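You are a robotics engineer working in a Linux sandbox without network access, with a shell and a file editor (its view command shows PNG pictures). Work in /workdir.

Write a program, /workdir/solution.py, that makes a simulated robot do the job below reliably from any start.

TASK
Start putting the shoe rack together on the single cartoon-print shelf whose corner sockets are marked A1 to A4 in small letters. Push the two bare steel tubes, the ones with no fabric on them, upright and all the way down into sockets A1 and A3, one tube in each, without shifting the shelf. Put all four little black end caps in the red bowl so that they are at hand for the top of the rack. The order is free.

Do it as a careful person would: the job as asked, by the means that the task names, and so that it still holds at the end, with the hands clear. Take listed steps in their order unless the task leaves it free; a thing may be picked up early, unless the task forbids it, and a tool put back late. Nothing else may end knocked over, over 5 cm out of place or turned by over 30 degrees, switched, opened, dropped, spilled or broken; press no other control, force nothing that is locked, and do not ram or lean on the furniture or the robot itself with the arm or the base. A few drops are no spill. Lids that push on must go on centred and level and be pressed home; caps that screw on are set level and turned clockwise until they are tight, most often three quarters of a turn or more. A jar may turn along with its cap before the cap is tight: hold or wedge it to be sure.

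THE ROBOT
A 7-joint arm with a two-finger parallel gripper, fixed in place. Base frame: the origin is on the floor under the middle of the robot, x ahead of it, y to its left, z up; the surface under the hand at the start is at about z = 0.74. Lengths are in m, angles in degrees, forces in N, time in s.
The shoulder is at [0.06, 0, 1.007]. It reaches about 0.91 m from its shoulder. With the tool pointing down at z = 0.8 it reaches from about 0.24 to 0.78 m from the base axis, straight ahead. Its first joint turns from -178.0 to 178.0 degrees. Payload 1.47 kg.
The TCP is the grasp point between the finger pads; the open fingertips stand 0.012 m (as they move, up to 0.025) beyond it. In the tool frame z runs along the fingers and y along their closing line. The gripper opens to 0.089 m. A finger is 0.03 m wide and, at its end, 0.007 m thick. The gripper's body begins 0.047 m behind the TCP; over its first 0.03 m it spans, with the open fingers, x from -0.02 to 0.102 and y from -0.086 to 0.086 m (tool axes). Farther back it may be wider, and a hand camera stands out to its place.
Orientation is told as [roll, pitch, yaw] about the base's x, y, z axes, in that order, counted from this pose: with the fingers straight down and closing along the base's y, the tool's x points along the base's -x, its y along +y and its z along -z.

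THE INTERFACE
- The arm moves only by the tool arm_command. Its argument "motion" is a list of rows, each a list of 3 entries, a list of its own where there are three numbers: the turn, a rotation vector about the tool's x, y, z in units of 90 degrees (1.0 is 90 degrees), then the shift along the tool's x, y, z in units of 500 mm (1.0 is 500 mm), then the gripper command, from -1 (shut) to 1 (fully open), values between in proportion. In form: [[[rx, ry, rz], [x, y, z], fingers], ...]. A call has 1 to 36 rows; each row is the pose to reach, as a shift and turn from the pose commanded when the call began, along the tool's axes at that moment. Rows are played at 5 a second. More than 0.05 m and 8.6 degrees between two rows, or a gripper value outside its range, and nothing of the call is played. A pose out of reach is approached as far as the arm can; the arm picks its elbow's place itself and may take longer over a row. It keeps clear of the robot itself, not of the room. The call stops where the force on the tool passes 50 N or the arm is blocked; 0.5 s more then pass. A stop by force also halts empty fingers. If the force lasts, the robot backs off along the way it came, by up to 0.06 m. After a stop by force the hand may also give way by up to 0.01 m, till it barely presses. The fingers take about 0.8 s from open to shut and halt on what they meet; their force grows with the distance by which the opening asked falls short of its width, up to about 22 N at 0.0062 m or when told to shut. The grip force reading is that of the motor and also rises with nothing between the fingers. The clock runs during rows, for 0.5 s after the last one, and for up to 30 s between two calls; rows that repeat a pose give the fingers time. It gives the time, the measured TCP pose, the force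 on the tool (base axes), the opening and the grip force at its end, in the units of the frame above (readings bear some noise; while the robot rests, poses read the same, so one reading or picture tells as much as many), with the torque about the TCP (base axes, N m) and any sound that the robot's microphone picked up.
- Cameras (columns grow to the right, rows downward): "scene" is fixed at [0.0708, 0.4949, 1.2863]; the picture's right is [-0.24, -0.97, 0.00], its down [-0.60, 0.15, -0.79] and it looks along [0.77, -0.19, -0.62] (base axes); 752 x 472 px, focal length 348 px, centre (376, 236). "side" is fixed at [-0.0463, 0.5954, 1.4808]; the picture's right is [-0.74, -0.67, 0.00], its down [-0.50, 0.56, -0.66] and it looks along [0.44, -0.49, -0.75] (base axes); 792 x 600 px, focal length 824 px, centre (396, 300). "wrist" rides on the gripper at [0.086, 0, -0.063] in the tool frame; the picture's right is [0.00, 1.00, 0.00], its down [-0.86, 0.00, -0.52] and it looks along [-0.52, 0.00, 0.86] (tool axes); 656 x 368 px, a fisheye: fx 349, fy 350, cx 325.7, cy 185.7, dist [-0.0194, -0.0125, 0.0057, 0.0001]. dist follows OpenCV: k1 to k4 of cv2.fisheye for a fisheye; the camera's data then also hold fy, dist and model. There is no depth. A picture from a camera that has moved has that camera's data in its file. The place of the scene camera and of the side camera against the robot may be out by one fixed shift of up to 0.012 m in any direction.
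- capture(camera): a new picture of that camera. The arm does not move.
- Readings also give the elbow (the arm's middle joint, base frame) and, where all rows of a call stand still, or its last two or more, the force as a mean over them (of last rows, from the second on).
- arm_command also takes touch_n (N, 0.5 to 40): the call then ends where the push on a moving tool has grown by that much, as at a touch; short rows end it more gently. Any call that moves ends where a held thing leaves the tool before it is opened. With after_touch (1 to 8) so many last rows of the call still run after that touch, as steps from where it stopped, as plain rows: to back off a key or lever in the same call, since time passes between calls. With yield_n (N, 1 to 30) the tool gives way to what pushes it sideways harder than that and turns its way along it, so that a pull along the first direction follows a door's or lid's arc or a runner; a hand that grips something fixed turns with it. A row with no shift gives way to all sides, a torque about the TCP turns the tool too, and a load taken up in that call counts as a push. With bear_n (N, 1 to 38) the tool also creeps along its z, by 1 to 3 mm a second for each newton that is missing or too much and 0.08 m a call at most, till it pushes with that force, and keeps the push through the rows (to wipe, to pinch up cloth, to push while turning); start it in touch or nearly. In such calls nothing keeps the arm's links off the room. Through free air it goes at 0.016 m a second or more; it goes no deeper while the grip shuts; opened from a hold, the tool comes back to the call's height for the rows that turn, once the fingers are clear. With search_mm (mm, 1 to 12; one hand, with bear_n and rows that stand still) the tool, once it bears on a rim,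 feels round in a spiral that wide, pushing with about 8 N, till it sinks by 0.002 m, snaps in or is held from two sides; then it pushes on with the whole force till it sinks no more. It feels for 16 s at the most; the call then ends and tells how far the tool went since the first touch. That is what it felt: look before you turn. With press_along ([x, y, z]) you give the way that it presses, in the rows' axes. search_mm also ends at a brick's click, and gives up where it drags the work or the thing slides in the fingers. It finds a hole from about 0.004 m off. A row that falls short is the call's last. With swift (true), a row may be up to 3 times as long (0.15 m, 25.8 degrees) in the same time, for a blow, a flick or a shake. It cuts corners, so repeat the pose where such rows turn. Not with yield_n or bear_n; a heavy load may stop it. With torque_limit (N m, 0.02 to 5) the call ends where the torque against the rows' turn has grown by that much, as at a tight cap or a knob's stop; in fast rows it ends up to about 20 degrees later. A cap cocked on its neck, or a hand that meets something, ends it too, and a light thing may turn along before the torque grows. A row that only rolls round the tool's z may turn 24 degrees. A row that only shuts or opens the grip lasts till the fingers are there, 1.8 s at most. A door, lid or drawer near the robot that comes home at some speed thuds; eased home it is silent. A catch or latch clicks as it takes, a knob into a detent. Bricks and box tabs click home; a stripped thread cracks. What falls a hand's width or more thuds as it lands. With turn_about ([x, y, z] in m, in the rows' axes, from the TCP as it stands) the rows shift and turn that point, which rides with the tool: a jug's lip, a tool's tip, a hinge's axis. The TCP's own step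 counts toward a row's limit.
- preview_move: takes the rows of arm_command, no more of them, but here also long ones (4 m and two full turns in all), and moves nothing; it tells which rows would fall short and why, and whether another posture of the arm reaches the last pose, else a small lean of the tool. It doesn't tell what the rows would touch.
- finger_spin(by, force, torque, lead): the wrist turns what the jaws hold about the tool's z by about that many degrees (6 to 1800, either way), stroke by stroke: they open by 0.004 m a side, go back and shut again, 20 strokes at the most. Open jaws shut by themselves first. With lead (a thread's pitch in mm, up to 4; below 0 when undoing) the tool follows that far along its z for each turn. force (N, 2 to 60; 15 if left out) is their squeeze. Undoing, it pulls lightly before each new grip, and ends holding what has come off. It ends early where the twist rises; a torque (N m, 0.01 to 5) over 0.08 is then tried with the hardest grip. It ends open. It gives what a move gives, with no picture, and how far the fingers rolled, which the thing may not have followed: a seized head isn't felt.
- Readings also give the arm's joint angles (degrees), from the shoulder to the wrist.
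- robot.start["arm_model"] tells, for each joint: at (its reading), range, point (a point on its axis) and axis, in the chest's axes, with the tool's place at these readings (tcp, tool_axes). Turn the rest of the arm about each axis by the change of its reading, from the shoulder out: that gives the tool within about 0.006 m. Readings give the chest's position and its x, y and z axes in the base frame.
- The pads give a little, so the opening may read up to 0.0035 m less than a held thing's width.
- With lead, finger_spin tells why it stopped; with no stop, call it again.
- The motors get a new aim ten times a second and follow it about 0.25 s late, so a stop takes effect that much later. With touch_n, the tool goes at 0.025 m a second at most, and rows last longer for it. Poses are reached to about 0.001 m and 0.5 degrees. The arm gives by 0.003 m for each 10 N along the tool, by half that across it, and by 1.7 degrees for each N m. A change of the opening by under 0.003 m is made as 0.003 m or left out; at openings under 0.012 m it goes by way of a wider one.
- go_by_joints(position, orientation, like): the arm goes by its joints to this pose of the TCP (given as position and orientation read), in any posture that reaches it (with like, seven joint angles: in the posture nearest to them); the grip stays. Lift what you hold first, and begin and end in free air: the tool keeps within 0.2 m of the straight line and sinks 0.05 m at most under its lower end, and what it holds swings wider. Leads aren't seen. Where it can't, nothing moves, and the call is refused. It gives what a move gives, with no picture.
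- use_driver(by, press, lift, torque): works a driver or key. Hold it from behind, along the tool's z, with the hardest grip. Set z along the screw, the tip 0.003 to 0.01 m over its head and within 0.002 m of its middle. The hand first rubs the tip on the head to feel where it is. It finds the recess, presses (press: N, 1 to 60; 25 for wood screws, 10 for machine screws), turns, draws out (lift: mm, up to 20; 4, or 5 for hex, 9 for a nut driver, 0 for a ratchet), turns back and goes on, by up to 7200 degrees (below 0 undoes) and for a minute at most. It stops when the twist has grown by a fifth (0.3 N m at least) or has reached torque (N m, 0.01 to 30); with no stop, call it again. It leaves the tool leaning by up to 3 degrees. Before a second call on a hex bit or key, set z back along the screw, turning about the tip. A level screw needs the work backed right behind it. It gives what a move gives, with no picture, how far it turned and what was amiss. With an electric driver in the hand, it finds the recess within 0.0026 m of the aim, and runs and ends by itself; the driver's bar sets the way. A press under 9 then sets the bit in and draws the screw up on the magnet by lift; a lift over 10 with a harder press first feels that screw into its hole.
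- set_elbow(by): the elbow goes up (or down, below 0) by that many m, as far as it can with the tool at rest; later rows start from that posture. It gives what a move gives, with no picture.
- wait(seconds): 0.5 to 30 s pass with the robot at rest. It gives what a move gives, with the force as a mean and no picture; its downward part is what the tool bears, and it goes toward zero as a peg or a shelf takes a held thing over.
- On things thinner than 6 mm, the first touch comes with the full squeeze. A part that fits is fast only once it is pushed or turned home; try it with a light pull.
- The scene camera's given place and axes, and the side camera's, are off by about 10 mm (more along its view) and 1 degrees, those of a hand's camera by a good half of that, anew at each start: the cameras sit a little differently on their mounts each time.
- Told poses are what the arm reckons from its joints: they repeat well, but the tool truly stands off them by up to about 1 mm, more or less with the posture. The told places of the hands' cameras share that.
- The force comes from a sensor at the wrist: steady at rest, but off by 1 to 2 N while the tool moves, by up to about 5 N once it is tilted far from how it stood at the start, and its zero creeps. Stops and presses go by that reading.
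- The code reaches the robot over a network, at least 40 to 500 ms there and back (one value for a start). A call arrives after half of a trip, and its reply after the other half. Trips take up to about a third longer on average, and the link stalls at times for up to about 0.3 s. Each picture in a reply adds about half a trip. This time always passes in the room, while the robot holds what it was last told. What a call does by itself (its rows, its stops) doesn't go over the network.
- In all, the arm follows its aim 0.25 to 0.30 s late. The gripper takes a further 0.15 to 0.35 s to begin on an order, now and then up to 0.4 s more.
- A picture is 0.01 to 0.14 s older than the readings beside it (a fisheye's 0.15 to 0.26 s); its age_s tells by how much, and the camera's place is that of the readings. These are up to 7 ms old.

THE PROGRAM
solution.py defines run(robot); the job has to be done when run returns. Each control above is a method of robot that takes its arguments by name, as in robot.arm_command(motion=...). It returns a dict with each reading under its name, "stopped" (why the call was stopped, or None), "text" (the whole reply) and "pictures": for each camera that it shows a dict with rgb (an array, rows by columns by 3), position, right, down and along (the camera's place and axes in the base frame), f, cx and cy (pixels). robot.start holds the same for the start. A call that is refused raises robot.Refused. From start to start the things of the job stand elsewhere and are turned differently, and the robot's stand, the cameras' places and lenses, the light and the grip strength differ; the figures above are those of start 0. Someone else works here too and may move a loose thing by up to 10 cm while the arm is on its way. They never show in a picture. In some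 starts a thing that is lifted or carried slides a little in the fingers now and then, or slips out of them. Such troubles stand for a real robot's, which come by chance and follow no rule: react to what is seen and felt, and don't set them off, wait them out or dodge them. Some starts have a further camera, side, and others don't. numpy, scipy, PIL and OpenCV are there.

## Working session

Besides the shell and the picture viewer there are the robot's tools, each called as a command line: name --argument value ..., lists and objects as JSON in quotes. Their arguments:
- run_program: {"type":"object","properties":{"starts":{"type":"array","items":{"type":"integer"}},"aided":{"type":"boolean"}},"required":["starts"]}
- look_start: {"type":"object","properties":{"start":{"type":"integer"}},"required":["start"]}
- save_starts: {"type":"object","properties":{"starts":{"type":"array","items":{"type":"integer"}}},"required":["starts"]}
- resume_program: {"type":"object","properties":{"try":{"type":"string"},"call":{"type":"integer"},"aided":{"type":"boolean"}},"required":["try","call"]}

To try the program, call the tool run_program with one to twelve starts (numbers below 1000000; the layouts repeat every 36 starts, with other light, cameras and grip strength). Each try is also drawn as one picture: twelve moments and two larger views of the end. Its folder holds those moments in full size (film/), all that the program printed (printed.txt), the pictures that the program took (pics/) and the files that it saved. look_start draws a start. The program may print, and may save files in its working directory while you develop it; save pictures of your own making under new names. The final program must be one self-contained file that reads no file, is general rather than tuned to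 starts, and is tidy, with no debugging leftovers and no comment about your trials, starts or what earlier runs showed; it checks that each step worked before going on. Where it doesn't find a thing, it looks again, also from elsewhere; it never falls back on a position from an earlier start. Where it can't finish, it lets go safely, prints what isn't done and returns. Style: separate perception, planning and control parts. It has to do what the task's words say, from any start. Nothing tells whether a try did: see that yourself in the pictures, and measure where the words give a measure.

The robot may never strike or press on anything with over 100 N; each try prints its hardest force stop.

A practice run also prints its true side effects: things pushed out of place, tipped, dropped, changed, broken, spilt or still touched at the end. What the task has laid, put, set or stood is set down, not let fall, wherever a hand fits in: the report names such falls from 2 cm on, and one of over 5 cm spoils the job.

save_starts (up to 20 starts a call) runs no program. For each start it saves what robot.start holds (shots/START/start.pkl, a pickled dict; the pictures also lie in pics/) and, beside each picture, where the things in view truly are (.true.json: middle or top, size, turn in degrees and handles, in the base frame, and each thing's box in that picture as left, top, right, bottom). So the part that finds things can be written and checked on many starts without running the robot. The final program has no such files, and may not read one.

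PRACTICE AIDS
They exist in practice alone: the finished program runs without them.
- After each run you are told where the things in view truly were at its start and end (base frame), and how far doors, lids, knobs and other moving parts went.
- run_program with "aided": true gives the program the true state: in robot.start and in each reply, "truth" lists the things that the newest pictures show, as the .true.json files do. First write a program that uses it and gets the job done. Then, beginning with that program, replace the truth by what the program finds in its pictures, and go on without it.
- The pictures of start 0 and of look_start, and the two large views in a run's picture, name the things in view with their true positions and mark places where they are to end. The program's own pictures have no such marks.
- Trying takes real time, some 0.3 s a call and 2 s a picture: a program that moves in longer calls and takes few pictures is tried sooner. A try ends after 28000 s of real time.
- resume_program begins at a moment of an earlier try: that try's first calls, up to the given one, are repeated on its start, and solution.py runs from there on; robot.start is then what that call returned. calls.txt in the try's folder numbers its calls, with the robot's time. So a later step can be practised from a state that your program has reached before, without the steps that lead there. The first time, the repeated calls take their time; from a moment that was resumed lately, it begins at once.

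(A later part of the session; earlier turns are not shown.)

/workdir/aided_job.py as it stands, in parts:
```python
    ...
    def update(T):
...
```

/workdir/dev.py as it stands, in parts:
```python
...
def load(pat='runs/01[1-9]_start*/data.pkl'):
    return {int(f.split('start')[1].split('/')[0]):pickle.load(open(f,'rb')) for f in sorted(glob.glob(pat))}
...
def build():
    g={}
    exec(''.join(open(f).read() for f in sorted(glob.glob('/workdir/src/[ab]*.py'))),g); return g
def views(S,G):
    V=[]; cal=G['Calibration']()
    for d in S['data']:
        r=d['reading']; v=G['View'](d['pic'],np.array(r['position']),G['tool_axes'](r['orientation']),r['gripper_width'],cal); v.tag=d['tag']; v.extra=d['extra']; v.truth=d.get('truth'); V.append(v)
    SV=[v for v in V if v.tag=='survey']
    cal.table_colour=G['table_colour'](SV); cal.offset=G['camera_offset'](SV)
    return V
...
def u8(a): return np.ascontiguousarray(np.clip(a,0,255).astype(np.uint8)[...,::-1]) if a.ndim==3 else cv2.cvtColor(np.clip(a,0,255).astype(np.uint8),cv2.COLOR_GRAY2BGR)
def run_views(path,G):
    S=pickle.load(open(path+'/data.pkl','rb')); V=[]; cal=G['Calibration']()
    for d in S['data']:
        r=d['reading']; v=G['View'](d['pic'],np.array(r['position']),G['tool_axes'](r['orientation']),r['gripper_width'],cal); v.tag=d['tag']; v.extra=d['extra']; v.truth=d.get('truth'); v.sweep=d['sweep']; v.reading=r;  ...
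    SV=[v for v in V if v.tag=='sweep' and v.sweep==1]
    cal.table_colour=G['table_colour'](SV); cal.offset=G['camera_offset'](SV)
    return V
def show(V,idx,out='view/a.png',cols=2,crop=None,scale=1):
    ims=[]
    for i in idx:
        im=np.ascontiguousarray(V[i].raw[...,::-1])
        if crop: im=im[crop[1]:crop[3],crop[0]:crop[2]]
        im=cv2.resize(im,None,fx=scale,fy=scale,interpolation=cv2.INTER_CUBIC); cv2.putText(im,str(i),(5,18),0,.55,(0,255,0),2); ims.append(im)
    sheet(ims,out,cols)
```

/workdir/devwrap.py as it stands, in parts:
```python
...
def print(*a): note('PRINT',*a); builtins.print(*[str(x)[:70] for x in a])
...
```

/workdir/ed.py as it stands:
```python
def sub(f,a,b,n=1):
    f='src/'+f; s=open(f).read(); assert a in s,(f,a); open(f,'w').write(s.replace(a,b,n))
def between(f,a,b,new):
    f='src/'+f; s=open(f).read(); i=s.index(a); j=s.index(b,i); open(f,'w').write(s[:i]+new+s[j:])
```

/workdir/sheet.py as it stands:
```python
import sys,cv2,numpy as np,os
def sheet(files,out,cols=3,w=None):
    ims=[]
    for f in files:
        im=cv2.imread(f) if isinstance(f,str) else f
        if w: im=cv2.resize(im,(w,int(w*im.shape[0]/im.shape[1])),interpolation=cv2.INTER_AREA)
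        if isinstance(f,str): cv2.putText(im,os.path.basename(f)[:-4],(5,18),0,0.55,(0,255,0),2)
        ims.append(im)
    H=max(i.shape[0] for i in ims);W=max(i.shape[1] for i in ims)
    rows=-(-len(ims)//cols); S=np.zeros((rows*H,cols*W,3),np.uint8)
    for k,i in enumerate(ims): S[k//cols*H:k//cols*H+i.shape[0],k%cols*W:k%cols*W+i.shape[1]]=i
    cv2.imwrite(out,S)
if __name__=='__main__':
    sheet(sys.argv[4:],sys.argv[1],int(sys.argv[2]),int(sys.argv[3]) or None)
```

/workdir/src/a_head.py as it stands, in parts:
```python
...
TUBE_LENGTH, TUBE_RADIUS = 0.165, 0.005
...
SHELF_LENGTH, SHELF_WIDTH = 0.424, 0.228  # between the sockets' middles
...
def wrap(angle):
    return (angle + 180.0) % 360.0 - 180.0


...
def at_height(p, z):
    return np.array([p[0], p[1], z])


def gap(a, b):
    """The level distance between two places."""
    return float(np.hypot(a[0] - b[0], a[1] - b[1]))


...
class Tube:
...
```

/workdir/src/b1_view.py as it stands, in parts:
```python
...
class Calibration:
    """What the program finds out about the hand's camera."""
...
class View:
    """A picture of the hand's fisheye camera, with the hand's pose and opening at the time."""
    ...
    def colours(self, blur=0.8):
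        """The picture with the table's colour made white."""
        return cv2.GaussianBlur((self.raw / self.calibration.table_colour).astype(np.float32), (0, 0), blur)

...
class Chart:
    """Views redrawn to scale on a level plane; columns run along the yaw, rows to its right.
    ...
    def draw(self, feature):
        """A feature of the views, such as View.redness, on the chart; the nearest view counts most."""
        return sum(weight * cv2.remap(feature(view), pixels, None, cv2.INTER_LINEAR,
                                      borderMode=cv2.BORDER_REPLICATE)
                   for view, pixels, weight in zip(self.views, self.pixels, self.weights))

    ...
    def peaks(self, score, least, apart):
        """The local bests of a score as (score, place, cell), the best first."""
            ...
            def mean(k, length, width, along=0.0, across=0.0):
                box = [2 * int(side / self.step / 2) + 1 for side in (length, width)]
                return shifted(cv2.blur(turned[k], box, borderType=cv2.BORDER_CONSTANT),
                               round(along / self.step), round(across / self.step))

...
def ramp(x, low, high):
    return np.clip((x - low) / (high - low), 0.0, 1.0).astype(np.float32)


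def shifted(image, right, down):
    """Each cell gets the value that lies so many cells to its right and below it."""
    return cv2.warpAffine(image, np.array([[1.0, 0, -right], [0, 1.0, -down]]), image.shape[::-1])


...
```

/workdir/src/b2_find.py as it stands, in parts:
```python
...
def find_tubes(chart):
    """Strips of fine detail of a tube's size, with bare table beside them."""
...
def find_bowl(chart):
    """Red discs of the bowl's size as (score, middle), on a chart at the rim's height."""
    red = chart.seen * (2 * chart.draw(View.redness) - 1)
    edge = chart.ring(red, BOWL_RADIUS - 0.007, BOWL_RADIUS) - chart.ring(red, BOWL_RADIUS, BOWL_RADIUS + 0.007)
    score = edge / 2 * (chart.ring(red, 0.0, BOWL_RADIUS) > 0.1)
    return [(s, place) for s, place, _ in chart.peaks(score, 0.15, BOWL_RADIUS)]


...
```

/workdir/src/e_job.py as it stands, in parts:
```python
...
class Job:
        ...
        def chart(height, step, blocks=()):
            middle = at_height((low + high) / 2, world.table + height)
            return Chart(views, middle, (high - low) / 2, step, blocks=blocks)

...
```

```bash
cd /workdir; cat src/e_job.py
```

```text
# ------------------------------------------------------------------------------------------------
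# The job
# ------------------------------------------------------------------------------------------------

class Job:
    """Looks, plans and moves step by step, and checks each step before the next."""

    MAX_TROUBLES = 20
    LIKELY = 0.42  # the score from which a find is taken for a cap

    def __init__(self, robot):
        self.arm = Arm(robot)
        self.kin = Kinematics(robot.start)
        self.world = World()
        self.planner = Planner(self.kin, self.world)
        self.calibration = Calibration()
        self.facing = self.kin.azimuth(self.arm.p)
        self.surveys = 0
        self.caps_placed = 0
        self.sockets_known = False
        self.bowl_home = None  # where the bowl was first seen
        self.letdowns = []  # places where a thing was sought in vain
        self.source = None  # where the held thing was taken: (pose, balls that cover it)

    # Looking and getting about

    def look(self):
        picture = self.arm.picture()
        return View(picture, self.arm.p, self.arm.R, self.arm.width, self.calibration)

    def check(self, stopped):
        if stopped:
            raise Trouble(f"the move was stopped: {stopped}")
        if self.source and self.arm.width < 0.005:
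            raise Trouble("the fingers are empty")

    def travel(self, goal):
        balls = hand_balls(self.arm.width, self.source[1] if self.source else None)
        hops = next(self.planner.routes(self.arm.angles, goal, balls), None)
        if hops is None:
            raise Trouble("there is no clear way")
        places, axes, _, _ = self.kin.forward(hops)
        places[-1], axes[-1] = goal.p, goal.R
        for hop in zip(places, axes, hops):
            self.check(self.arm.hop(*hop))
        distance, angle = self.arm.miss(goal)
        if distance > 0.008 or angle > 3:
            raise Trouble("the hand fell short of its goal")

    def open_to(self, opening):
        if abs(self.arm.opening - opening) > 0.002:
            self.arm.grip(opening)

    def look_down_at(self, place, height, yaw=None):
        poses = self.planner.looks(place, height, self.arm.angles, yaw)
        if not poses:
            raise Trouble("the place can't be seen from above")
        self.travel(poses[0])
        return self.look()

    def sweep(self):
        """Views from high up, fanning out each way till the table ends; each sweep differs a little."""
        self.open_to(FULL_OPENING)
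        shift, radius, height = ((0, 0.52, 0.45), (12, 0.45, 0.4), (-6, 0.58, 0.4))[self.surveys % 3]
        self.surveys += 1
        views = []
        for steps in (range(0, -5, -1), range(1, 5)):
            for step in steps:
                azimuth = self.facing + shift + 24 * step
                eye = self.kin.place(azimuth, radius, self.world.table + height)
                self.travel(Pose.placing(CAMERA, eye, azimuth - 90, LOOK_PITCH))
                views.append(self.look())
                if self.surveys == 1 and not step:
                    self.calibration.table_colour = table_colour(views)
                if abs(azimuth) > 100 or views[-1].bareness().mean() < 0.2:
                    break
        self.calibration.table_colour = table_colour(views)
        self.calibration.offset = camera_offset(views)
        return views

    def peek_round_bowl(self):
        """Slanting views of the table under the bowl's rim."""
        views = []
        for side in self.facing + 30 * self.surveys + np.arange(0, 360, 72):
            foot = at_height(self.world.bowl + 0.06 * heading(side), self.world.table)
            for pose in self.planner.peeks(foot, side, self.arm.angles)[:1]:
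                self.travel(pose)
                views.append(self.look())
        return views

    def survey(self):
        """Finds the shelf, the bowl, and the caps and tubes that are still to be fetched."""
        world, views = self.world, self.sweep()
        ground = np.array([view.eye for view in views])
        low, high = ground.min(0)[:2] - 0.45, ground.max(0)[:2] + 0.45

        def chart(height, step, blocks=()):
            middle = at_height((low + high) / 2, world.table + height)
            return Chart(views, middle, (high - low) / 2, step, blocks=blocks)

        def loose_things():
            flat = chart(TUBE_RADIUS, 0.002, bowl_blocks(world) + kit_blocks(world))
            world.caps = self.likeliest(find_caps(flat), CAP_COUNT - self.caps_placed, sure=0.9)
            world.tubes = self.likeliest(find_tubes(flat), len(WANTED_SOCKETS) - len(self.filled()), sure=np.inf)

        bowls = find_bowl(chart(BOWL_HEIGHT, 0.003))
        world.bowl = bowls[0][1] if bowls else None
        if self.bowl_home is None:
            self.bowl_home = world.bowl
        if not self.sockets_known:
            self.find_sockets(find_shelves(chart(POST_HEIGHT - 0.006, 0.005)))
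        if world.bowl is not None:
            self.inspect_bowl()
        loose_things()
        if world.bowl is not None and len(self.likely_caps()) + self.caps_placed < CAP_COUNT:
            views += self.peek_round_bowl()
            loose_things()

    def likeliest(self, found, count, sure):
        """So many of the finds within reach, and all sure ones.

        Finds count less far from the sockets, and where a thing was sought in vain.
        """
        front = np.mean([socket.p for socket in self.world.sockets.values()], 0)
        for thing in found:
            thing.score *= np.interp(gap(thing.p, front), (0.5, 0.7), (1.0, 0.5))
            thing.score *= 0.7 ** sum(gap(thing.p, place) < 0.03 for place in self.letdowns)
        kept = sorted((thing for thing in found if 0.22 < gap(thing.p, self.kin.shoulder) < 0.8
                       and all(block.distance(thing.p) > 0.005 for block in kit_blocks(self.world))),
                      key=lambda thing: -thing.score)
        return [thing for rank, thing in enumerate(kept) if rank < count or thing.score > sure]

    def likely_caps(self):
        return [cap for cap in self.world.caps if cap.score > self.LIKELY]

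    def find_sockets(self, shelves):
        """Reads the marks at the corners of the likely shelves till both wanted sockets are known."""
        world = self.world
        filled = {mark: world.sockets[mark] for mark in self.filled()}
        for _, middle, yaw in shelves[:3]:
            inward = yaw + 90 * np.sign(heading(yaw + 90) @ (middle - self.kin.shoulder))
            world.shelf, world.sockets = None, dict(filled)
            corners = shelf_corners(at_height(middle, world.table + POST_HEIGHT), inward)
            for socket in filled.values():
                corners.sort(key=lambda corner: gap(corner.p, socket.p))
                if gap(corners[0].p, socket.p) < SHELF_WIDTH / 2:
                    socket.p = corners.pop(0).p
            for corner in corners:
                mark, socket = self.read_corner(corner)
                if mark:
                    world.shelf = (middle, inward)
                if mark in WANTED_SOCKETS:
                    world.sockets.setdefault(mark, socket)
                if len(world.sockets) == len(WANTED_SOCKETS):
                    return self.fit_shelf()
        world.shelf, world.sockets = None, filled
        raise Trouble("the sockets were not found")

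    def read_corner(self, socket):
        """The mark and true place of the socket at about a given place; it looks from several sides."""
        for height, turn in ((0.225, -60), (0.16, 60), (0.23, 60), (0.23, 180)):
            if not self.planner.looks(socket.p, height, None):
                continue
            view = self.look_down_at(socket.p, height, socket.inward + turn)
            score, place = locate_socket(view, socket.p, 0.05)
            if score < 0.3:
                break
            mark = read_mark(view, replace(socket, p=place))
            if mark:
                return mark, replace(socket, p=place)
        return "", socket

    def fit_shelf(self):
        self.sockets_known = True
        a, b = self.world.sockets.values()
        if abs(gap(a.p, b.p) - SHELF_LENGTH) < 0.015:
            across = bearing(b.p - a.p) + 90
            a.inward = b.inward = across + 180 * (abs(wrap(across - a.inward)) > 90)
            self.world.shelf = ((a.p + b.p + SHELF_WIDTH * heading(a.inward)) / 2, a.inward)

    def inspect_bowl(self):
        """Finds the bowl anew from close above and counts the caps in it."""
        for _ in range(3):
            view = self.look_down_at(self.world.bowl, 0.2)
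            bowl = locate_bowl(view, self.world.bowl)
            if bowl is None:
                break
            moved, self.world.bowl = gap(bowl, self.world.bowl), bowl
            if moved < 0.025:
                self.caps_placed = len(caps_in_bowl(view, bowl))
                return
        raise Trouble("the bowl is not where it was")

    def filled(self):
        return [mark for mark, socket in self.world.sockets.items() if socket.filled]

    # Taking hold and letting go

    def take(self, grasp, above_table, widths, balls):
        """Feels for the table from just above a grasp, shuts the fingers and lifts."""
        met = self.arm.touch(at_height((0, 0), grasp.p[2] - above_table - 0.006 - self.arm.aim_p[2]), 1.5)
        error = self.arm.p[2] + above_table - grasp.p[2]
        if not met or error > 0.005:
            raise Trouble("the fingers did not come down on the table")
        self.arm.move(grasp.raised(error), 0.004)
        self.arm.grip(0)
        if not widths[0] < self.arm.width < widths[1]:
            raise Trouble(f"the fingers shut to {self.arm.width:.4f} m")
        self.source = (grasp.raised(error), balls)
        self.check(self.arm.move(grasp.raised(0.065), 0.01))

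    def release(self):
        self.source = None
        self.arm.grip(max(self.arm.width, 2 * STEM_RADIUS) + 0.009)

    def let_go(self):
        """Puts a held thing back where it was taken, and lifts the hand clear."""
        if self.source and self.arm.width > 0.005:
            try:
                self.arm.shift(0.03 * UP, 0.01)
                self.travel(self.source[0].raised(0.065))
            except Trouble as trouble:
                print(f"Setting it down here, as {trouble}.")
            self.arm.touch(at_height((0, 0), self.world.table - self.arm.p[2]), 2.0, 0.003)
        self.release()
        self.arm.shift(np.clip(self.world.table + 0.11 - self.arm.p[2], 0.0, 0.09) * UP, 0.01)

    # Caps

    def pick_cap(self, cap):
        for _ in range(3):
            grasp, opening = self.planner.cap_grasp(cap, self.arm.angles)
            self.open_to(opening)
            self.travel(grasp.raised(0.06))
            seen = locate_cap(self.look(), cap)
            if seen is None:
                raise Trouble("no cap shows at its place")
            shift, cap.p = seen.p - cap.p, seen.p
            if np.linalg.norm(shift) < 0.008:
                break
        grasp = grasp.shifted(shift)
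        self.check(self.arm.move(grasp.raised(0.025), 0.01))
        seen = locate_cap(self.look(), cap)
        if seen is None or gap(seen.p, cap.p) > 0.006:
            raise Trouble("the cap has moved")
        grasp = grasp.shifted(seen.p - cap.p)
        self.check(self.arm.move(grasp.raised(0.016), 0.01))
        self.world.caps.remove(cap)
        self.take(grasp, FLANGE_HEIGHT + 0.0015, (0.007, 0.022), CAP_BALL)

    def centre_over_bowl(self, height):
        """Brings the hand this high over the rim's middle, following the bowl if it has moved; gives the view."""
        for _ in range(3):
            self.check(self.arm.move(Pose(self.world.bowl + height * UP, self.planner.bowl_yaw(self.arm.angles))))
            view = self.look()
            bowl = locate_bowl(view, self.world.bowl)
            if bowl is None:
                break
            moved, self.world.bowl = gap(bowl, self.world.bowl), bowl
            if moved < 0.012:
                return view
        raise Trouble("the bowl is not where it was")

    def place_cap(self):
        """Brings the held cap in just over the bowl's rim and sets it down on a free spot."""
        world, arm = self.world, self.arm
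        hang = FINGER_REACH + FLANGE_HEIGHT + 0.0015  # the cap's foot below the TCP
        floor = world.table + BOWL_FLOOR + hang
        approach = unit(at_height(arm.p - world.bowl, 0)) * (BOWL_RADIUS + 0.02)
        self.travel(Pose(world.bowl + approach + (hang + 0.016) * UP, self.planner.bowl_yaw(arm.angles)))
        self.check(arm.shift(-0.01 * UP))
        for _ in range(3):
            view = self.centre_over_bowl(hang + 0.005)
            yaw = arm.pose.yaw
            for spot in self.planner.bowl_spots(caps_in_bowl(view, world.bowl), yaw, arm.width)[:4]:
                self.check(arm.move(Pose(at_height(spot, floor + 0.024), yaw), 0.008))
                met = arm.touch(-0.032 * UP, 1.5)
                self.check(None)
                if met and arm.p[2] < floor + 0.009:
                    break
            bowl = locate_bowl(self.look(), world.bowl)
            if met and arm.p[2] < floor + 0.016 and bowl is not None and gap(bowl, arm.p) < BOWL_FLOOR_RADIUS:
                self.release()
                self.check(arm.shift(0.065 * UP, 0.01))
                self.caps_placed += 1
                return
            self.check(arm.shift(at_height((0, 0), world.bowl[2] + hang + 0.005 - arm.aim_p[2]), 0.01))
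        raise Trouble("the cap could not be set down in the bowl")

    def slide_bowl(self, lack):
        """Eases the bowl to where lack(its middle) is nil, with shut fingers on the inside of its wall."""
        world, arm = self.world, self.arm
        above, depth, wall = FINGER_REACH + 0.02, 0.02, 0.038
        self.open_to(0)
        self.travel(Pose(world.bowl + above * UP, self.planner.bowl_yaw(arm.angles)))
        self.centre_over_bowl(above)
        way, before = self.planner.bowl_slide(lack), world.bowl
        self.check(arm.move(Pose(before + (FINGER_REACH - depth) * UP, arm.pose.yaw), 0.008))
        arm.touch(way + wall * unit(way), 4.0, 0.004)
        self.check(arm.shift(-0.006 * unit(way) + (depth + 0.02) * UP, 0.008))
        world.bowl = before + way
        self.centre_over_bowl(above)
        if gap(world.bowl, before) < 0.004:
            raise Trouble("the bowl did not slide")

    def uncover(self, cap):
        self.slide_bowl(lambda bowl: CAP_ROOM + 0.01 - gap(bowl, cap.p))

    def bowl_astray(self):
        return self.world.bowl is not None and gap(self.world.bowl, self.bowl_home) > BOWL_LEEWAY

    def return_bowl(self):
        self.slide_bowl(lambda bowl: gap(bowl, self.bowl_home) - 0.75 * BOWL_LEEWAY)

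    # Tubes

    def pick_tube(self, tube):
        """Takes a tube with the hand leaning; gives the end that is to go down, in the tool frame."""
        for _ in range(3):
            grasps = self.planner.tube_grasps(tube)
            if not grasps:
                raise Trouble("there is no room for the fingers at the tube")
            _, grasp, opening = grasps[0]
            self.open_to(opening)
            self.travel(grasp.raised(0.07))
            seen = locate_tube(self.look(), tube, grasp.yaw)
            if seen is None:
                raise Trouble("no tube shows at its place")
            turn, shift = wrap(seen.yaw - grasp.yaw), seen.p - tube.p
            grasp = Pose(seen.p + Rotation.from_euler("z", turn, degrees=True).apply(grasp.p - tube.p),
                         seen.yaw, grasp.pitch)
            tube.p, tube.yaw = seen.p, seen.yaw
            if np.linalg.norm(shift) < 0.01 and abs(turn) < 4:
                break
        self.check(self.arm.move(grasp.raised(0.02), 0.01))
        seen = locate_tube(self.look(), tube, grasp.yaw)
        if seen is None or gap(seen.p, tube.p) > 0.012:
            raise Trouble("the tube has moved")
        self.check(self.arm.move(grasp.raised(0.012), 0.01))
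        self.world.tubes.remove(tube)
        tip = grasp.R.T @ (tube.p - heading(grasp.yaw) * TUBE_LENGTH / 2 - grasp.p)
        self.take(grasp, 0.0007, (0.007, 0.013), tube_balls(tip))
        return tip

    def gauge_tip(self, tip, socket, yaw):
        """Finds the held tube's end in the tool frame: its direction by sight, its height by touch."""
        *sightings, over_bar = self.planner.gauge_poses(socket, tip, yaw)
        views = []
        for pose in sightings:
            self.check(self.arm.move(pose, 0.015))
            views.append(self.look())
        origin, ray, score = sight_tip(views, tip)
        if score < 0.35:
            raise Trouble("the tube's end does not show")
        sighted = origin + ray * np.linalg.norm(tip - origin)
        self.check(self.arm.move(over_bar.shifted(over_bar.R @ (tip - sighted)), 0.015))
        met = self.arm.touch(-0.028 * UP, 1.0, 0.001)
        self.check(None)
        if not met:
            raise Trouble("the tube did not meet the side bar")
        tip = point_at_level(origin, ray, self.look(), socket.p[2])
        self.check(self.arm.shift(0.012 * UP, 0.006))
        return tip

    def sight_socket(self, socket, reach):
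        score, place = locate_socket(self.look(), socket.p, reach)
        if score < 0.45:
            self.sockets_known = False
            raise Trouble("the socket is not where it was")
        socket.p = place

    def stand_tube(self, tip, socket):
        """Lines the held tube up over the socket, lowers it in and pushes it down."""
        arm = self.arm
        yaw = self.planner.stand_yaw(socket, tip, arm.angles)

        def over(height):
            return Pose.placing(tip, socket.p + height * UP, yaw, upright_pitch(tip))

        def depth():
            return socket.p[2] - (arm.p + arm.R @ tip)[2]

        self.travel(over(0.025))
        self.sight_socket(socket, 0.025)
        for nudge in (0.0, 0.0, 0.002, -0.002, 0.004, -0.004):
            tip = self.gauge_tip(tip, socket, yaw)
            self.check(arm.move(over(0.011), 0.01))
            self.sight_socket(socket, 0.008)
            aim = socket.p + nudge * heading(yaw)
            self.check(arm.shift(aim + 0.003 * UP - arm.p - arm.R @ tip, 0.004))
            arm.settle(tip, aim)
            on_rim = arm.touch(-0.008 * UP, 2.0, 0.001) and depth() < 0.0035
            note("probe", on_rim, depth())
            self.check(None)
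            if not on_rim:
                arm.touch(-(BORE_DEPTH - depth()) * UP, 12.0)
                note("push", depth(), arm.force[2])
                firm = arm.touch(-0.012 * UP, max(12.0 - arm.force[2], 2.0)) or arm.force[2] > 4.0
                note("push", depth(), arm.force[2])
                if firm and depth() > 0.01:
                    break
            self.check(arm.shift((depth() + 0.02) * UP, 0.005))
        else:
            raise Trouble("the tube did not go into the socket")
        socket.p = at_height(arm.p + arm.R @ TUBE_GRIP, socket.p[2])
        self.source, socket.filled = None, True
        arm.grip(0.032)
        self.check(arm.shift(-0.07 * arm.R[:, 2], 0.01))
        self.check(arm.shift(0.06 * UP))

    def press_home(self, socket):
        """Presses on a standing tube's top with shut fingers, and measures that it is all the way down."""
        arm = self.arm
        home = self.planner.press_pose(socket.p + (TUBE_LENGTH - BORE_DEPTH) * UP)
        arm.grip(0)
        self.travel(home.raised(0.035))
        self.check(arm.move(home.raised(0.014), 0.01))
        for force in (18.0, 28.0, 36.0):
            socket.filled = arm.touch(-0.022 * UP, 2.0)
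            note("top before", arm.p[2] - home.p[2], home.pitch)
            if socket.filled:
                arm.touch(-0.025 * UP, force, 0.001)
            proud = arm.p[2] - home.p[2]
            note("top after", proud)
            arm.shift(0.008 * UP, 0.004)
            if proud < 0.001:
                break
        socket.home = socket.filled and proud < 0.003
        self.check(arm.shift(0.03 * UP, 0.01))
        if not socket.home:
            raise Trouble("the tube stands too high" if socket.filled else "no tube stands in the socket")

    # The whole

    def fetch_cap(self, cap):
        if gap(cap.p, self.world.bowl) < CAP_ROOM:
            self.seek(self.uncover, cap)
        self.seek(self.pick_cap, cap)
        self.place_cap()

    def fetch_tube(self, free):
        """Takes the likeliest tube to the free socket that is farthest from the other tube."""
        tube, *others = self.world.tubes
        socket = max(free, key=lambda s: min([gap(s.p, other.p) for other in others], default=0))
        self.stand_tube(self.seek(self.pick_tube, tube), socket)
        self.press_home(socket)

    def step(self):
        """Does the next thing that is to be done, the doubtful ones last; tells whether all is done."""
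        world = self.world
        free = [socket for socket in world.sockets.values() if not socket.filled]
        loose = [socket for socket in world.sockets.values() if socket.filled and not socket.home]
        if self.likely_caps() and world.bowl is not None:
            self.fetch_cap(min(self.likely_caps(), key=lambda cap: gap(cap.p, world.bowl)))
        elif world.tubes and free:
            self.fetch_tube(free)
        elif self.bowl_astray():
            self.return_bowl()
        elif loose:
            self.press_home(loose[0])
        elif world.caps and world.bowl is not None:
            self.fetch_cap(world.caps[0])
        else:
            if world.bowl is not None:
                self.inspect_bowl()
            if self.undone():
                raise Trouble(" and ".join(self.undone()))
            return True
        return False

    def seek(self, action, thing):
        """Does an action on a lying thing, and remembers the place if it fails before the thing is held."""
        try:
            return action(thing)
        except Trouble:
            if not self.source:
                self.letdowns.append(thing.p)
            raise

    def undone(self):
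        left = [f"socket {mark} has no tube" for mark in WANTED_SOCKETS if mark not in self.filled()]
        left += [f"the tube in {mark} is not all the way down" for mark in self.filled()
                 if not self.world.sockets[mark].home]
        if self.caps_placed < CAP_COUNT:
            left.append(f"only {self.caps_placed} of {CAP_COUNT} caps are in the bowl")
        if self.bowl_astray():
            left.append("the bowl is out of place")
        return left

    def work(self):
        for _ in range(self.MAX_TROUBLES):
            try:
                self.survey()
                while not self.step():
                    pass
                print("Done: the tubes stand in A1 and A3 and the caps are in the bowl.")
                return
            except Trouble as trouble:
                print(f"Looking again, as {trouble}.")
                self.let_go()
        print("Not done: " + " and ".join(self.undone()) + ".")


def run(robot):
    Job(robot).work()
```

```bash
cd /workdir; grep -n -E "tube|likeliest|PRINT" runs/024_start17/log.txt | cut -c1-220 | head -60; python3 -c "
from dev import *
G=build(); V=run_views('runs/024_start17',G)
show(V,[44,45,46,55,56,57,58],'view/a.png',2)
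"
```

```text
8:[57 v9] likeliest 4 [(0.99, [355, 408]), (0.99, [445, 282]), (0.99, [405, 302]), (0.98, [451, 340]), (0.33, [433, 634]), (0.28, [309, -156])]
9:[57 v9] likeliest 2 [(0.47, [393, 66]), (0.41, [601, 102]), (0.4, [601, 82]), (0.39, [599, 390])]
23:[132 v15] PRINT Looking again, as the fingers shut to 0.0000 m.
27:[177 v22] likeliest 3 [(1.0, [449, 340]), (0.99, [355, 408]), (0.9, [331, 346]), (0.29, [301, 234]), (0.29, [307, -116])]
28:[177 v22] likeliest 2 [(0.56, [391, 68]), (0.41, [599, 222]), (0.4, [597, 432]), (0.4, [599, 88])]
54:[329 v35] locate_tube [-12.5  -0.6   0. ] 0.0000 err [-6.6  3.6]
55:[332 v36] locate_tube [0.4 0.4 0. ] -1.0000 err [-6.2  4. ]
56:[335 v37] locate_tube [ 7.2 -5.1  0. ] -5.5000 err [ 1.  -1.1]
74:[429 v44] locate_tube [2.5 9.1 0. ] -5.5000 err [205.4  18.2]
75:[440 v45] locate_tube [-0.2 -9.   0. ] -0.5000 err [205.3   9.2]
76:[444 v46] locate_tube [-0.3  5.7  0. ] 0.0000 err [205.   14.9]
78:[450 v46] PRINT Looking again, as the fingers shut to 0.0000 m.
82:[502 v54] likeliest 0 [(0.33, [630, -422]), (0.29, [306, 252])]
83:[502 v54] likeliest 1 [(0.42, [394, 218]), (0.4, [602, 114]), (0.39, [600, 398])]
84:[523 v55] locate_tube [-12.6  -8.7   0. ] 7.0000 err [-15.1  -3.9]
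85:[527 v56] locate_tube [ 1.  -0.9  0. ] -8.0000 err [-14.1  -4.8]
86:[530 v57] locate_tube [-1.7  0.3  0. ] 1.0000 err [-15.8  -4.5]
87:[533 v58] locate_tube [8.6 1.1 0. ] 6.0000 err [-7.2 -3.5]
106:[602 v67] PRINT Looking again, as the tube did not meet the side bar.
111:[671 v75] likeliest 0 [(0.32, [433, 635]), (0.28, [309, -155])]
112:[671 v75] likeliest 1 [(0.46, [393, 213]), (0.41, [601, 83]), (0.4, [599, 409])]
113:[691 v76] locate_tube [-3.2  0.2  0. ] -1.5000 err [-6.3 -0.1]
114:[696 v77] locate_tube [ 5.2 -0.4  0. ] -0.5000 err [-1.  -0.5]
135:[774 v84] PRINT Done: the tubes stand in A1 and A3 and the caps are in the bowl.
```

View /workdir/view/a.png

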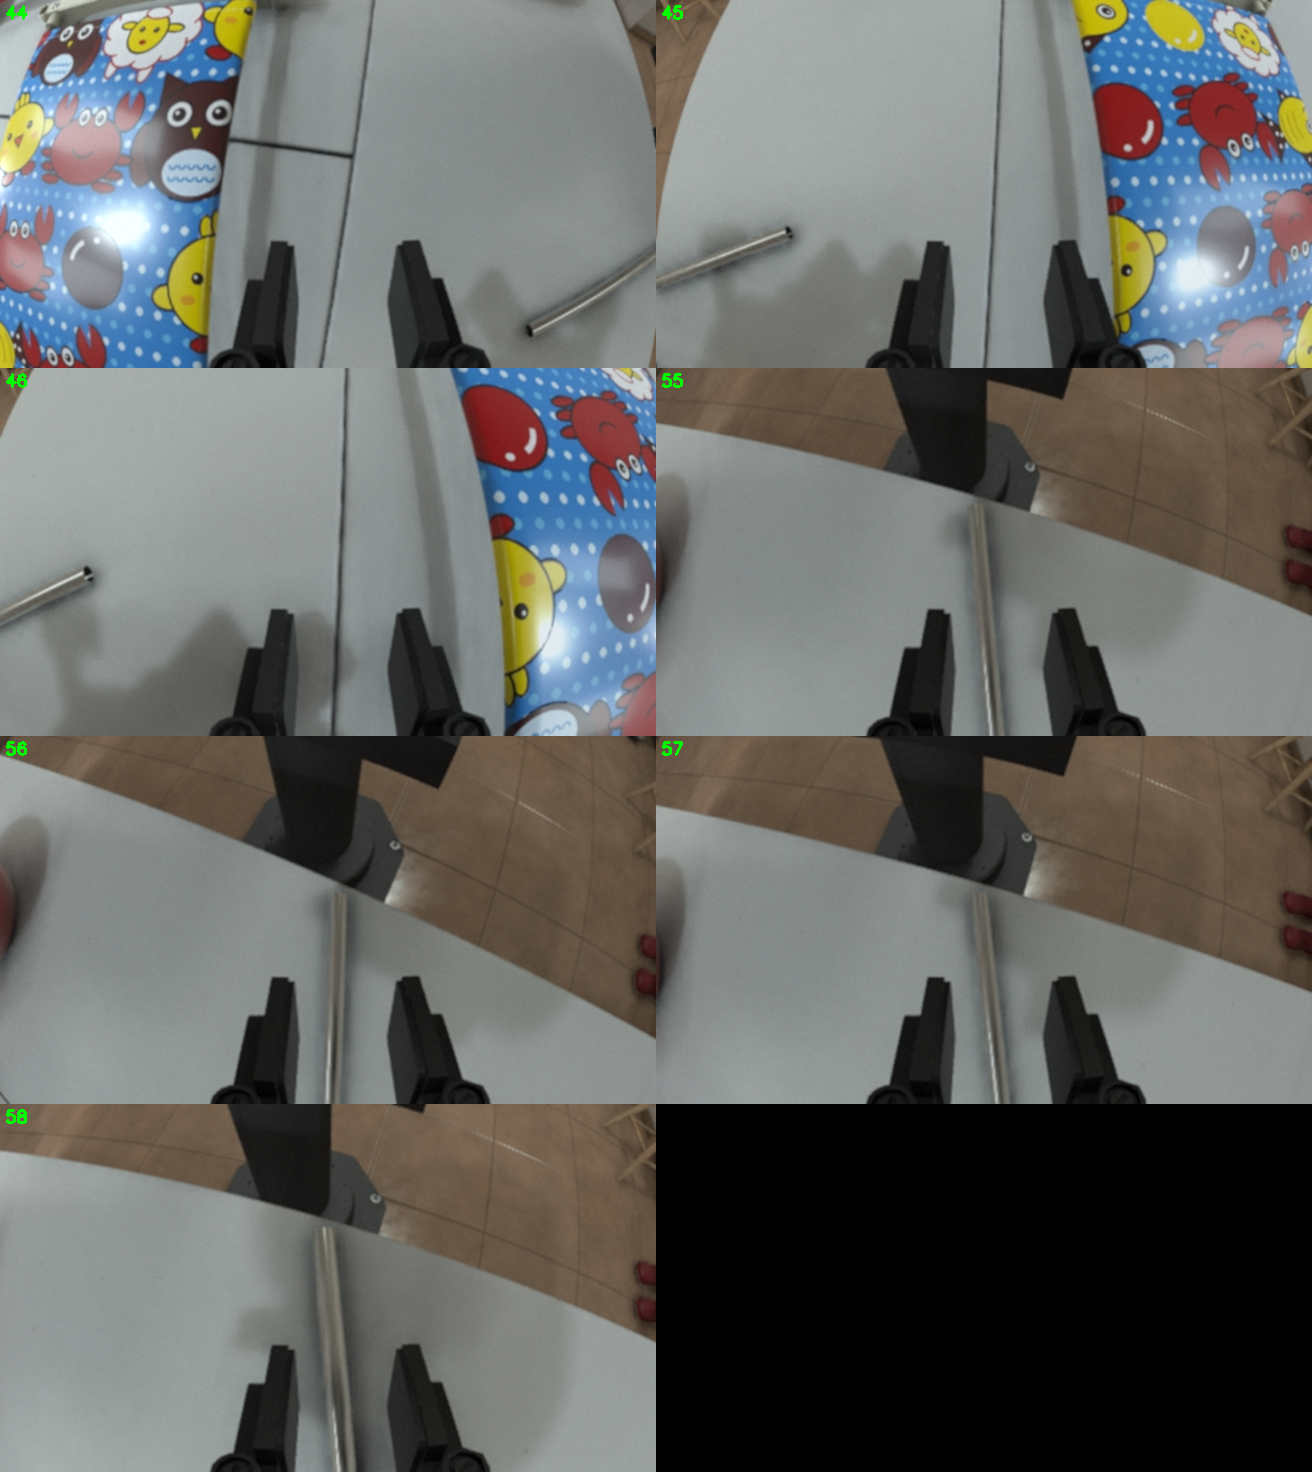

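```bash
cd /workdir; ls runs | tr '\n' ' '; cat t_survey.py; python3 -c "
from dev import *
G=build(); V=run_views('runs/024_start17',G)
print([t for t in V[55].truth if 'short' in t['name']]); print(V[55].extra)
"; cat sheet.py
```

```text
002_start1 003_start0 004_start0 005_start0 006_start4 007_start0 008_start0 009_start0 009_start1 009_start2 009_start3 009_start4 009_start5 010_start0 010_start2 010_start3 010_start5 010_start7 010_start8 011_start0 011_start1 011_start11 011_start13 011_start2 011_start5 011_start6 011_start9 012_start0 013_start1 013_start13 013_start3 013_start5 014_start3 015_start3 016_start3 017_start3 018_start3 019_start38 019_start41 020_start38 021_start3 022_start38 023_start2 023_start4 023_start6 023_start7 023_start8 023_start9 024_start10 024_start11 024_start12 024_start14 024_start15 024_start16 024_start17 024_start37 from dev import *
import time,sys
G={}; exec(''.join(open(f).read() for f in sorted(glob.glob('/workdir/src/[abc]*.py'))),G); globals().update(G)
for path in sys.argv[1:]:
    S=pickle.load(open(path+'/data.pkl','rb'))
    if 'things' in S: V=[v for v in views(S,G) if v.tag=='survey']; T=S['things']
    else:
        V=[v for v in run_views(path,G) if v.tag=='sweep' and v.sweep==1]
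        T=list({(t['name'],tuple(t.get('centre',t.get('top')))):t for v in V for t in v.truth}.values())
    tr=lambda n:[t for t in T if n in t['name']]
    def err(p,name): return round(min(gap(p,t.get('centre',t.get('top'))) for t in tr(name))*1e3)
    a=tr('A1')[0]; mid=np.array(a['top'])+.212*heading(a['yaw']+90)+.114*heading(a['yaw'])
    W=World(); W.shelf=(mid,a['yaw']); W.bowl=at_height(tr('bowl')[0]['centre'],.788); t0=time.time()
    C=Chart(V,np.array([.42,.1,.745]),(.5,.8),.002,blocks=bowl_blocks(W)+kit_blocks(W)); t1=time.time()
    ok=lambda F:sorted([f for f in F if .22<gap(f.p,[.06,0])<.8 and all(b.distance(f.p)>.005 for b in kit_blocks(W))],key=lambda f:-f.score)
    caps=ok(find_caps(C)); tubes=ok(find_tubes(C))
    print(path[5:],"caps",[(round(c.score,2),err(c.p,"end cap")) for c in caps[:6]],'tubes',[(round(t.score,2),err(t.p,'short steel')) for t in tubes[:4]],round(t1-t0,1))
    cv2.imwrite('view/a.png',u8(np.dstack([C.draw(lambda v:v.colours()[...,k]) for k in range(3)])*200))
[{'name': 'short steel tube', 'centre': [0.396, 0.213, 0.745], 'size': [0.165, 0.01, 0.01], 'yaw': 23.0, 'tilt': 0, 'foot_top_z': [0.74, 0.75]}, {'name': 'short steel tube', 'centre': [0.633, 0.456, 0.842], 'size': [0.165, 0.01, 0.01], 'yaw': 15.0, 'tilt': 90, 'foot_top_z': [0.76, 0.925]}]
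{'locate_tube': [[[np.float64(18.0)], None]]}
import sys,cv2,numpy as np,os
def sheet(files,out,cols=3,w=None):
    ims=[]
    for f in files:
        im=cv2.imread(f) if isinstance(f,str) else f
        if w: im=cv2.resize(im,(w,int(w*im.shape[0]/im.shape[1])),interpolation=cv2.INTER_AREA)
        if isinstance(f,str): cv2.putText(im,os.path.basename(f)[:-4],(5,18),0,0.55,(0,255,0),2)
        ims.append(im)
    H=max(i.shape[0] for i in ims);W=max(i.shape[1] for i in ims)
    rows=-(-len(ims)//cols); S=np.zeros((rows*H,cols*W,3),np.uint8)
    for k,i in enumerate(ims): S[k//cols*H:k//cols*H+i.shape[0],k%cols*W:k%cols*W+i.shape[1]]=i
    cv2.imwrite(out,S)
if __name__=='__main__':
    sheet(sys.argv[4:],sys.argv[1],int(sys.argv[2]),int(sys.argv[3]) or None)
```

```bash
cd /workdir; cat > t_tubeset.py <<'E'
from dev import *
G=build(); globals().update(G)
out=[]
for path in sorted(glob.glob('runs/01[3-9]_start*')+glob.glob('runs/0[2-9]*_start*')):
    try: V=run_views(path,G)
    except Exception as e: print(path,'skip',repr(e)[:40]); continue
    for i,v in enumerate(V):
        if v.tag in('pick_tube','confirm_tubes','sight_tube') and v.truth:
            T=[t for t in v.truth if 'short' in t['name'] and t['tilt']<10]
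            out.append(dict(path=path,i=i,tag=v.tag,pic=dict(rgb=v.raw,position=v.told,right=v.axes[:,0],down=v.axes[:,1],along=v.axes[:,2],f=v.lens[0,0],fy=v.lens[1,1],cx=v.lens[0,2],cy=v.lens[1,2],dist=v.dist),p=v.hand_p,R=v.hand_R,w=v.opening,yaw=v.reading['orientation'][2],off=v.calibration.offset,col=v.calibration.table_colour,T=T))
pickle.dump(out,open('tubeset.pkl','wb')); print(len(out))
E
python3 t_tubeset.py; cat > t_tubeshow.py <<'E'
from dev import *
G=build(); globals().update(G)
D=pickle.load(open('tubeset.pkl','rb')); ims=[]; last=None
for k,d in enumerate(D):
    v=View(d['pic'],d['p'],d['R'],d['w'],Calibration(d['off'],d['col']))
    if not d['T']: continue
    t=min(d['T'],key=lambda t:gap(t['centre'],d['p']))
    key=(d['path'],tuple(t['centre']))
    if key==last or gap(t['centre'],d['p'])>.1: continue
    last=key
    yaw=t['yaw']+180*(abs(wrap(t['yaw']-d['yaw']))>90)
    C=Chart([v],np.array(t['centre']),(.105,.025),.0005,yaw)
    im=u8(np.dstack([C.draw(lambda v:v.colours(.3)[...,k]) for k in range(3)])*200); cv2.putText(im,f"{k} {d['path'][5:]}",(250,14),0,.4,(0,255,0),1)
    for x in (45,375):
        for y in (40,60): cv2.circle(im,(x,y),1,(0,0,255),-1)
    ims.append(im)
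sheet(ims,'view/a.png',3); print(len(ims))
E
python3 t_tubeshow.py
```

```text
runs/014_start3 skip FileNotFoundError(2, 'No such file or di
runs/015_start3 skip FileNotFoundError(2, 'No such file or di
runs/016_start3 skip ValueError('need at least one array to c
runs/020_start38 skip FileNotFoundError(2, 'No such file or di
runs/021_start3 skip FileNotFoundError(2, 'No such file or di
runs/022_start38 skip FileNotFoundError(2, 'No such file or di
86
36
```

View /workdir/view/a.png

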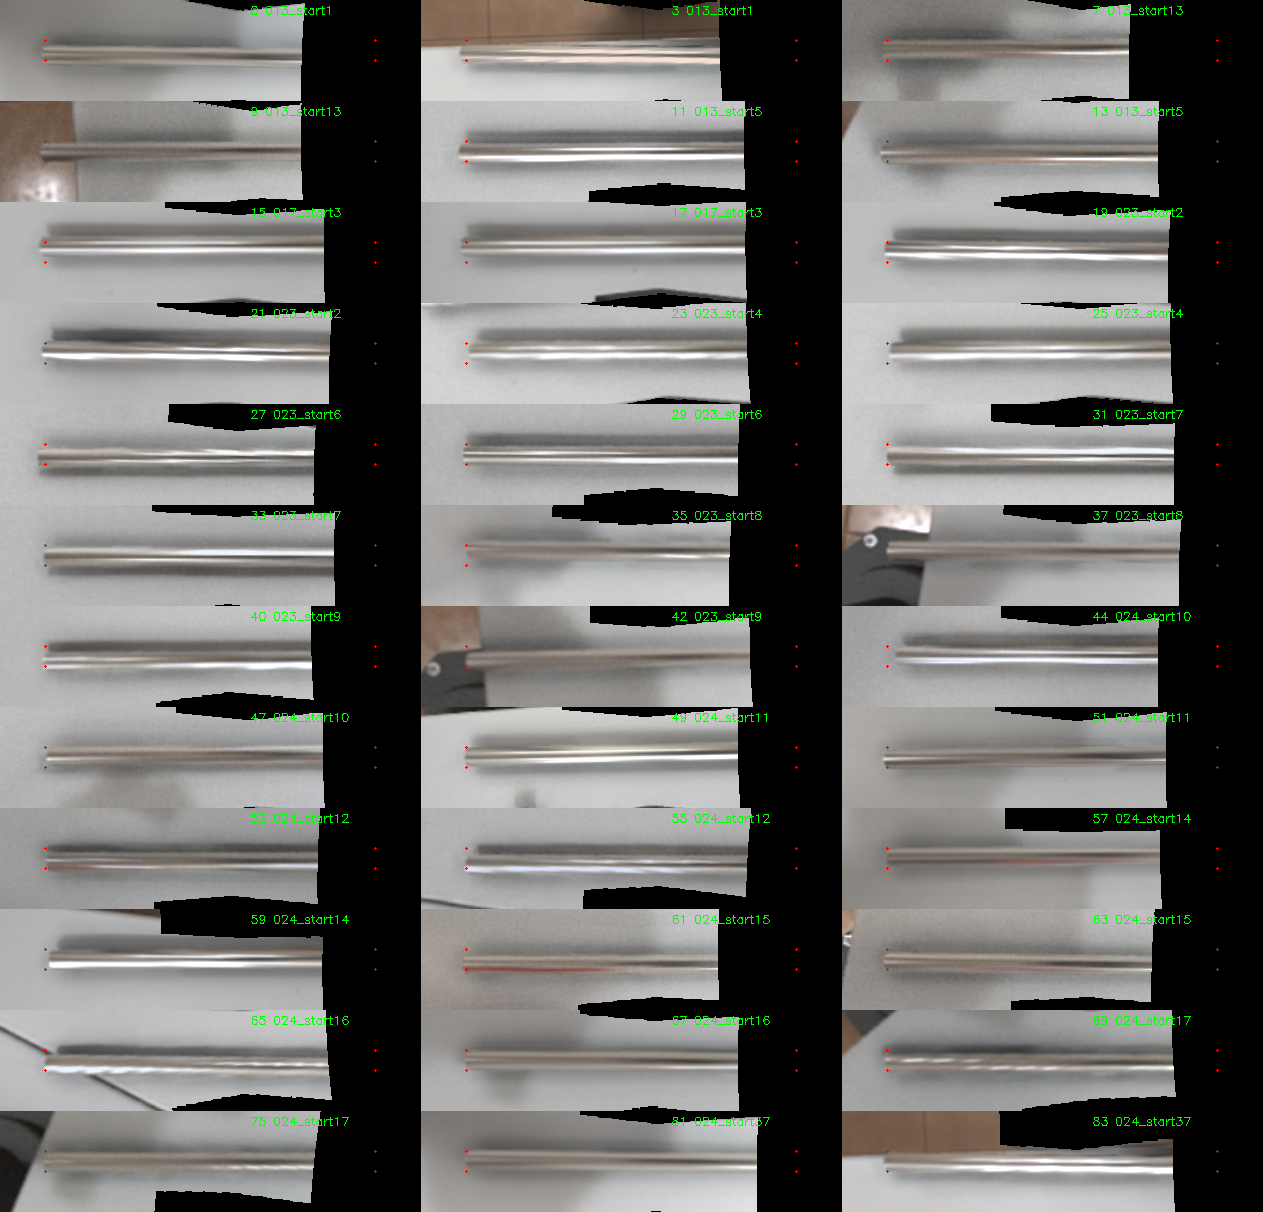

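```bash
cd /workdir; cp -r src src_v2; python3 - <<'E'
from ed import *
between('b1_view.py','    def best_turn(self','def ramp(','''    def box(self, image, length, width, along=0.0, across=0.0):
        """The mean of an image in a box that lies so far from each cell, along the rows and across them."""
        size = [2 * int(side / self.step / 2) + 1 for side in (length, width)]
        return shifted(cv2.blur(image, size, borderType=cv2.BORDER_CONSTANT),
                       round(along / self.step), round(across / self.step))

    def best_turn(self, images, turns, judge):
        """For each cell, the best score of an oblong pattern and the yaw that gives it.

        judge scores the pattern on the images, which are turned so that it lies along their rows.
        """
        rows, columns = self.seen.shape
        best, yaws = np.full((rows, columns), -np.inf), np.zeros((rows, columns))
        for turn in turns:
            matrix = cv2.getRotationMatrix2D(tuple(self.centre), -float(turn), 1.0)
            extent = np.ceil(np.abs(matrix[:, :2]) @ self.centre)
            matrix[:, 2] += extent - self.centre
            score = judge(*(cv2.warpAffine(image, matrix, (2 * extent + 1).astype(int)) for image in images))
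            score = cv2.warpAffine(score, matrix, (columns, rows), flags=cv2.INTER_LINEAR | cv2.WARP_INVERSE_MAP)
            yaws[score > best] = self.yaw + turn
            best = np.maximum(best, score)
        return best, yaws


''')
between('b2_find.py','def find_tubes(chart)','def find_bowl(','''def find_tubes(chart):
    """Strips of fine detail of a tube's size, with bare table beside them."""
    length, width, box = TUBE_LENGTH, 0.014, chart.box

    def judge(rough, bare, blue):
        thirds = np.array([box(rough, length / 3, width, k * length / 3) for k in (-1, 0, 1)])
        ends = np.array([box(rough, 0.03, width, k * (length / 2 + 0.02)) for k in (-1, 1)])
        flanks = np.array([box(bare, length, 0.01, 0.0, k * 0.02) for k in (-1, 1)])
        strip = (thirds.min(0) + thirds.mean(0)) / 2 - ends.mean(0)
        return strip * (flanks.max(0) + flanks.mean(0)) / 2 * (1 - ramp(box(blue, length, 0.02), 0.03, 0.1))

    images = [chart.draw(View.roughness) + 0.5 * (1 - chart.seen), chart.draw(View.bareness),
              chart.draw(View.blueness)]
    score, yaws = chart.best_turn(images, range(0, 180, 3), judge)
    return [Tube(place, yaws[cell], s) for s, place, cell in chart.peaks(score, 0.1, 0.014)]


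''')
between('b2_find.py','    length, width = SHELF_LENGTH - 0.06','    tint = chart.draw(View.tint)','''    length, width, box = SHELF_LENGTH - 0.06, SHELF_WIDTH - 0.03, chart.box

    def judge(busy, plain, blue):
        beside = [box(plain, length, 0.03, 0.0, k * (width / 2 + 0.015)) for k in (-1, 1)]
        beside += [box(plain, 0.04, width, k * (length / 2 + 0.02)) for k in (-1, 1)]
        contrast = box(busy, length, width) - 2 * (1 - np.mean(beside, 0))
        return contrast * ramp(np.min(beside, 0), 0.4, 0.8) * ramp(box(blue, length, width), 0.0, 0.1)

''')
E
cat > t_loc.py <<'E'
from dev import *
import sys
G=build(); globals().update(G)
def streaks(chart):
    light=np.log(chart.draw(View.brightness)+0.1)
    return cv2.Sobel(cv2.GaussianBlur(light,(0,0),0.0006/chart.step),-1,0,2)/4*(0.001/chart.step)**2*cv2.erode(chart.seen,np.ones((9,9)))
D=pickle.load(open('tubeset.pkl','rb')); ims=[]; last=None
for k,d in enumerate(D):
    v=View(d['pic'],d['p'],d['R'],d['w'],Calibration(d['off'],d['col']))
    t=min(d['T'],key=lambda t:gap(t['centre'],d['p']))
    key=(d['path'],tuple(t['centre']))
    if gap(t['centre'],d['p'])>.1: t=dict(centre=at_height(d['p'],.745),yaw=d['yaw'])
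    elif key==last: continue
    last=key
    yaw=t['yaw']+180*(abs(wrap(t['yaw']-d['yaw']))>90)
    C=Chart([v],np.array(t['centre']),(.105,.025),.0005,yaw)
    s=np.abs(C.box(streaks(C),.008,0))
    im=u8(255*s/(s+.04)); cv2.putText(im,f"{k} {d['path'][5:]}",(250,14),0,.4,(0,255,0),1)
    for x in (45,375):
        for y in (40,60): cv2.circle(im,(x,y),1,(0,0,255),-1)
    ims.append(im)
sheet(ims,'view/a.png',3); print(len(ims))
E
python3 t_loc.py
```

```text
38
```

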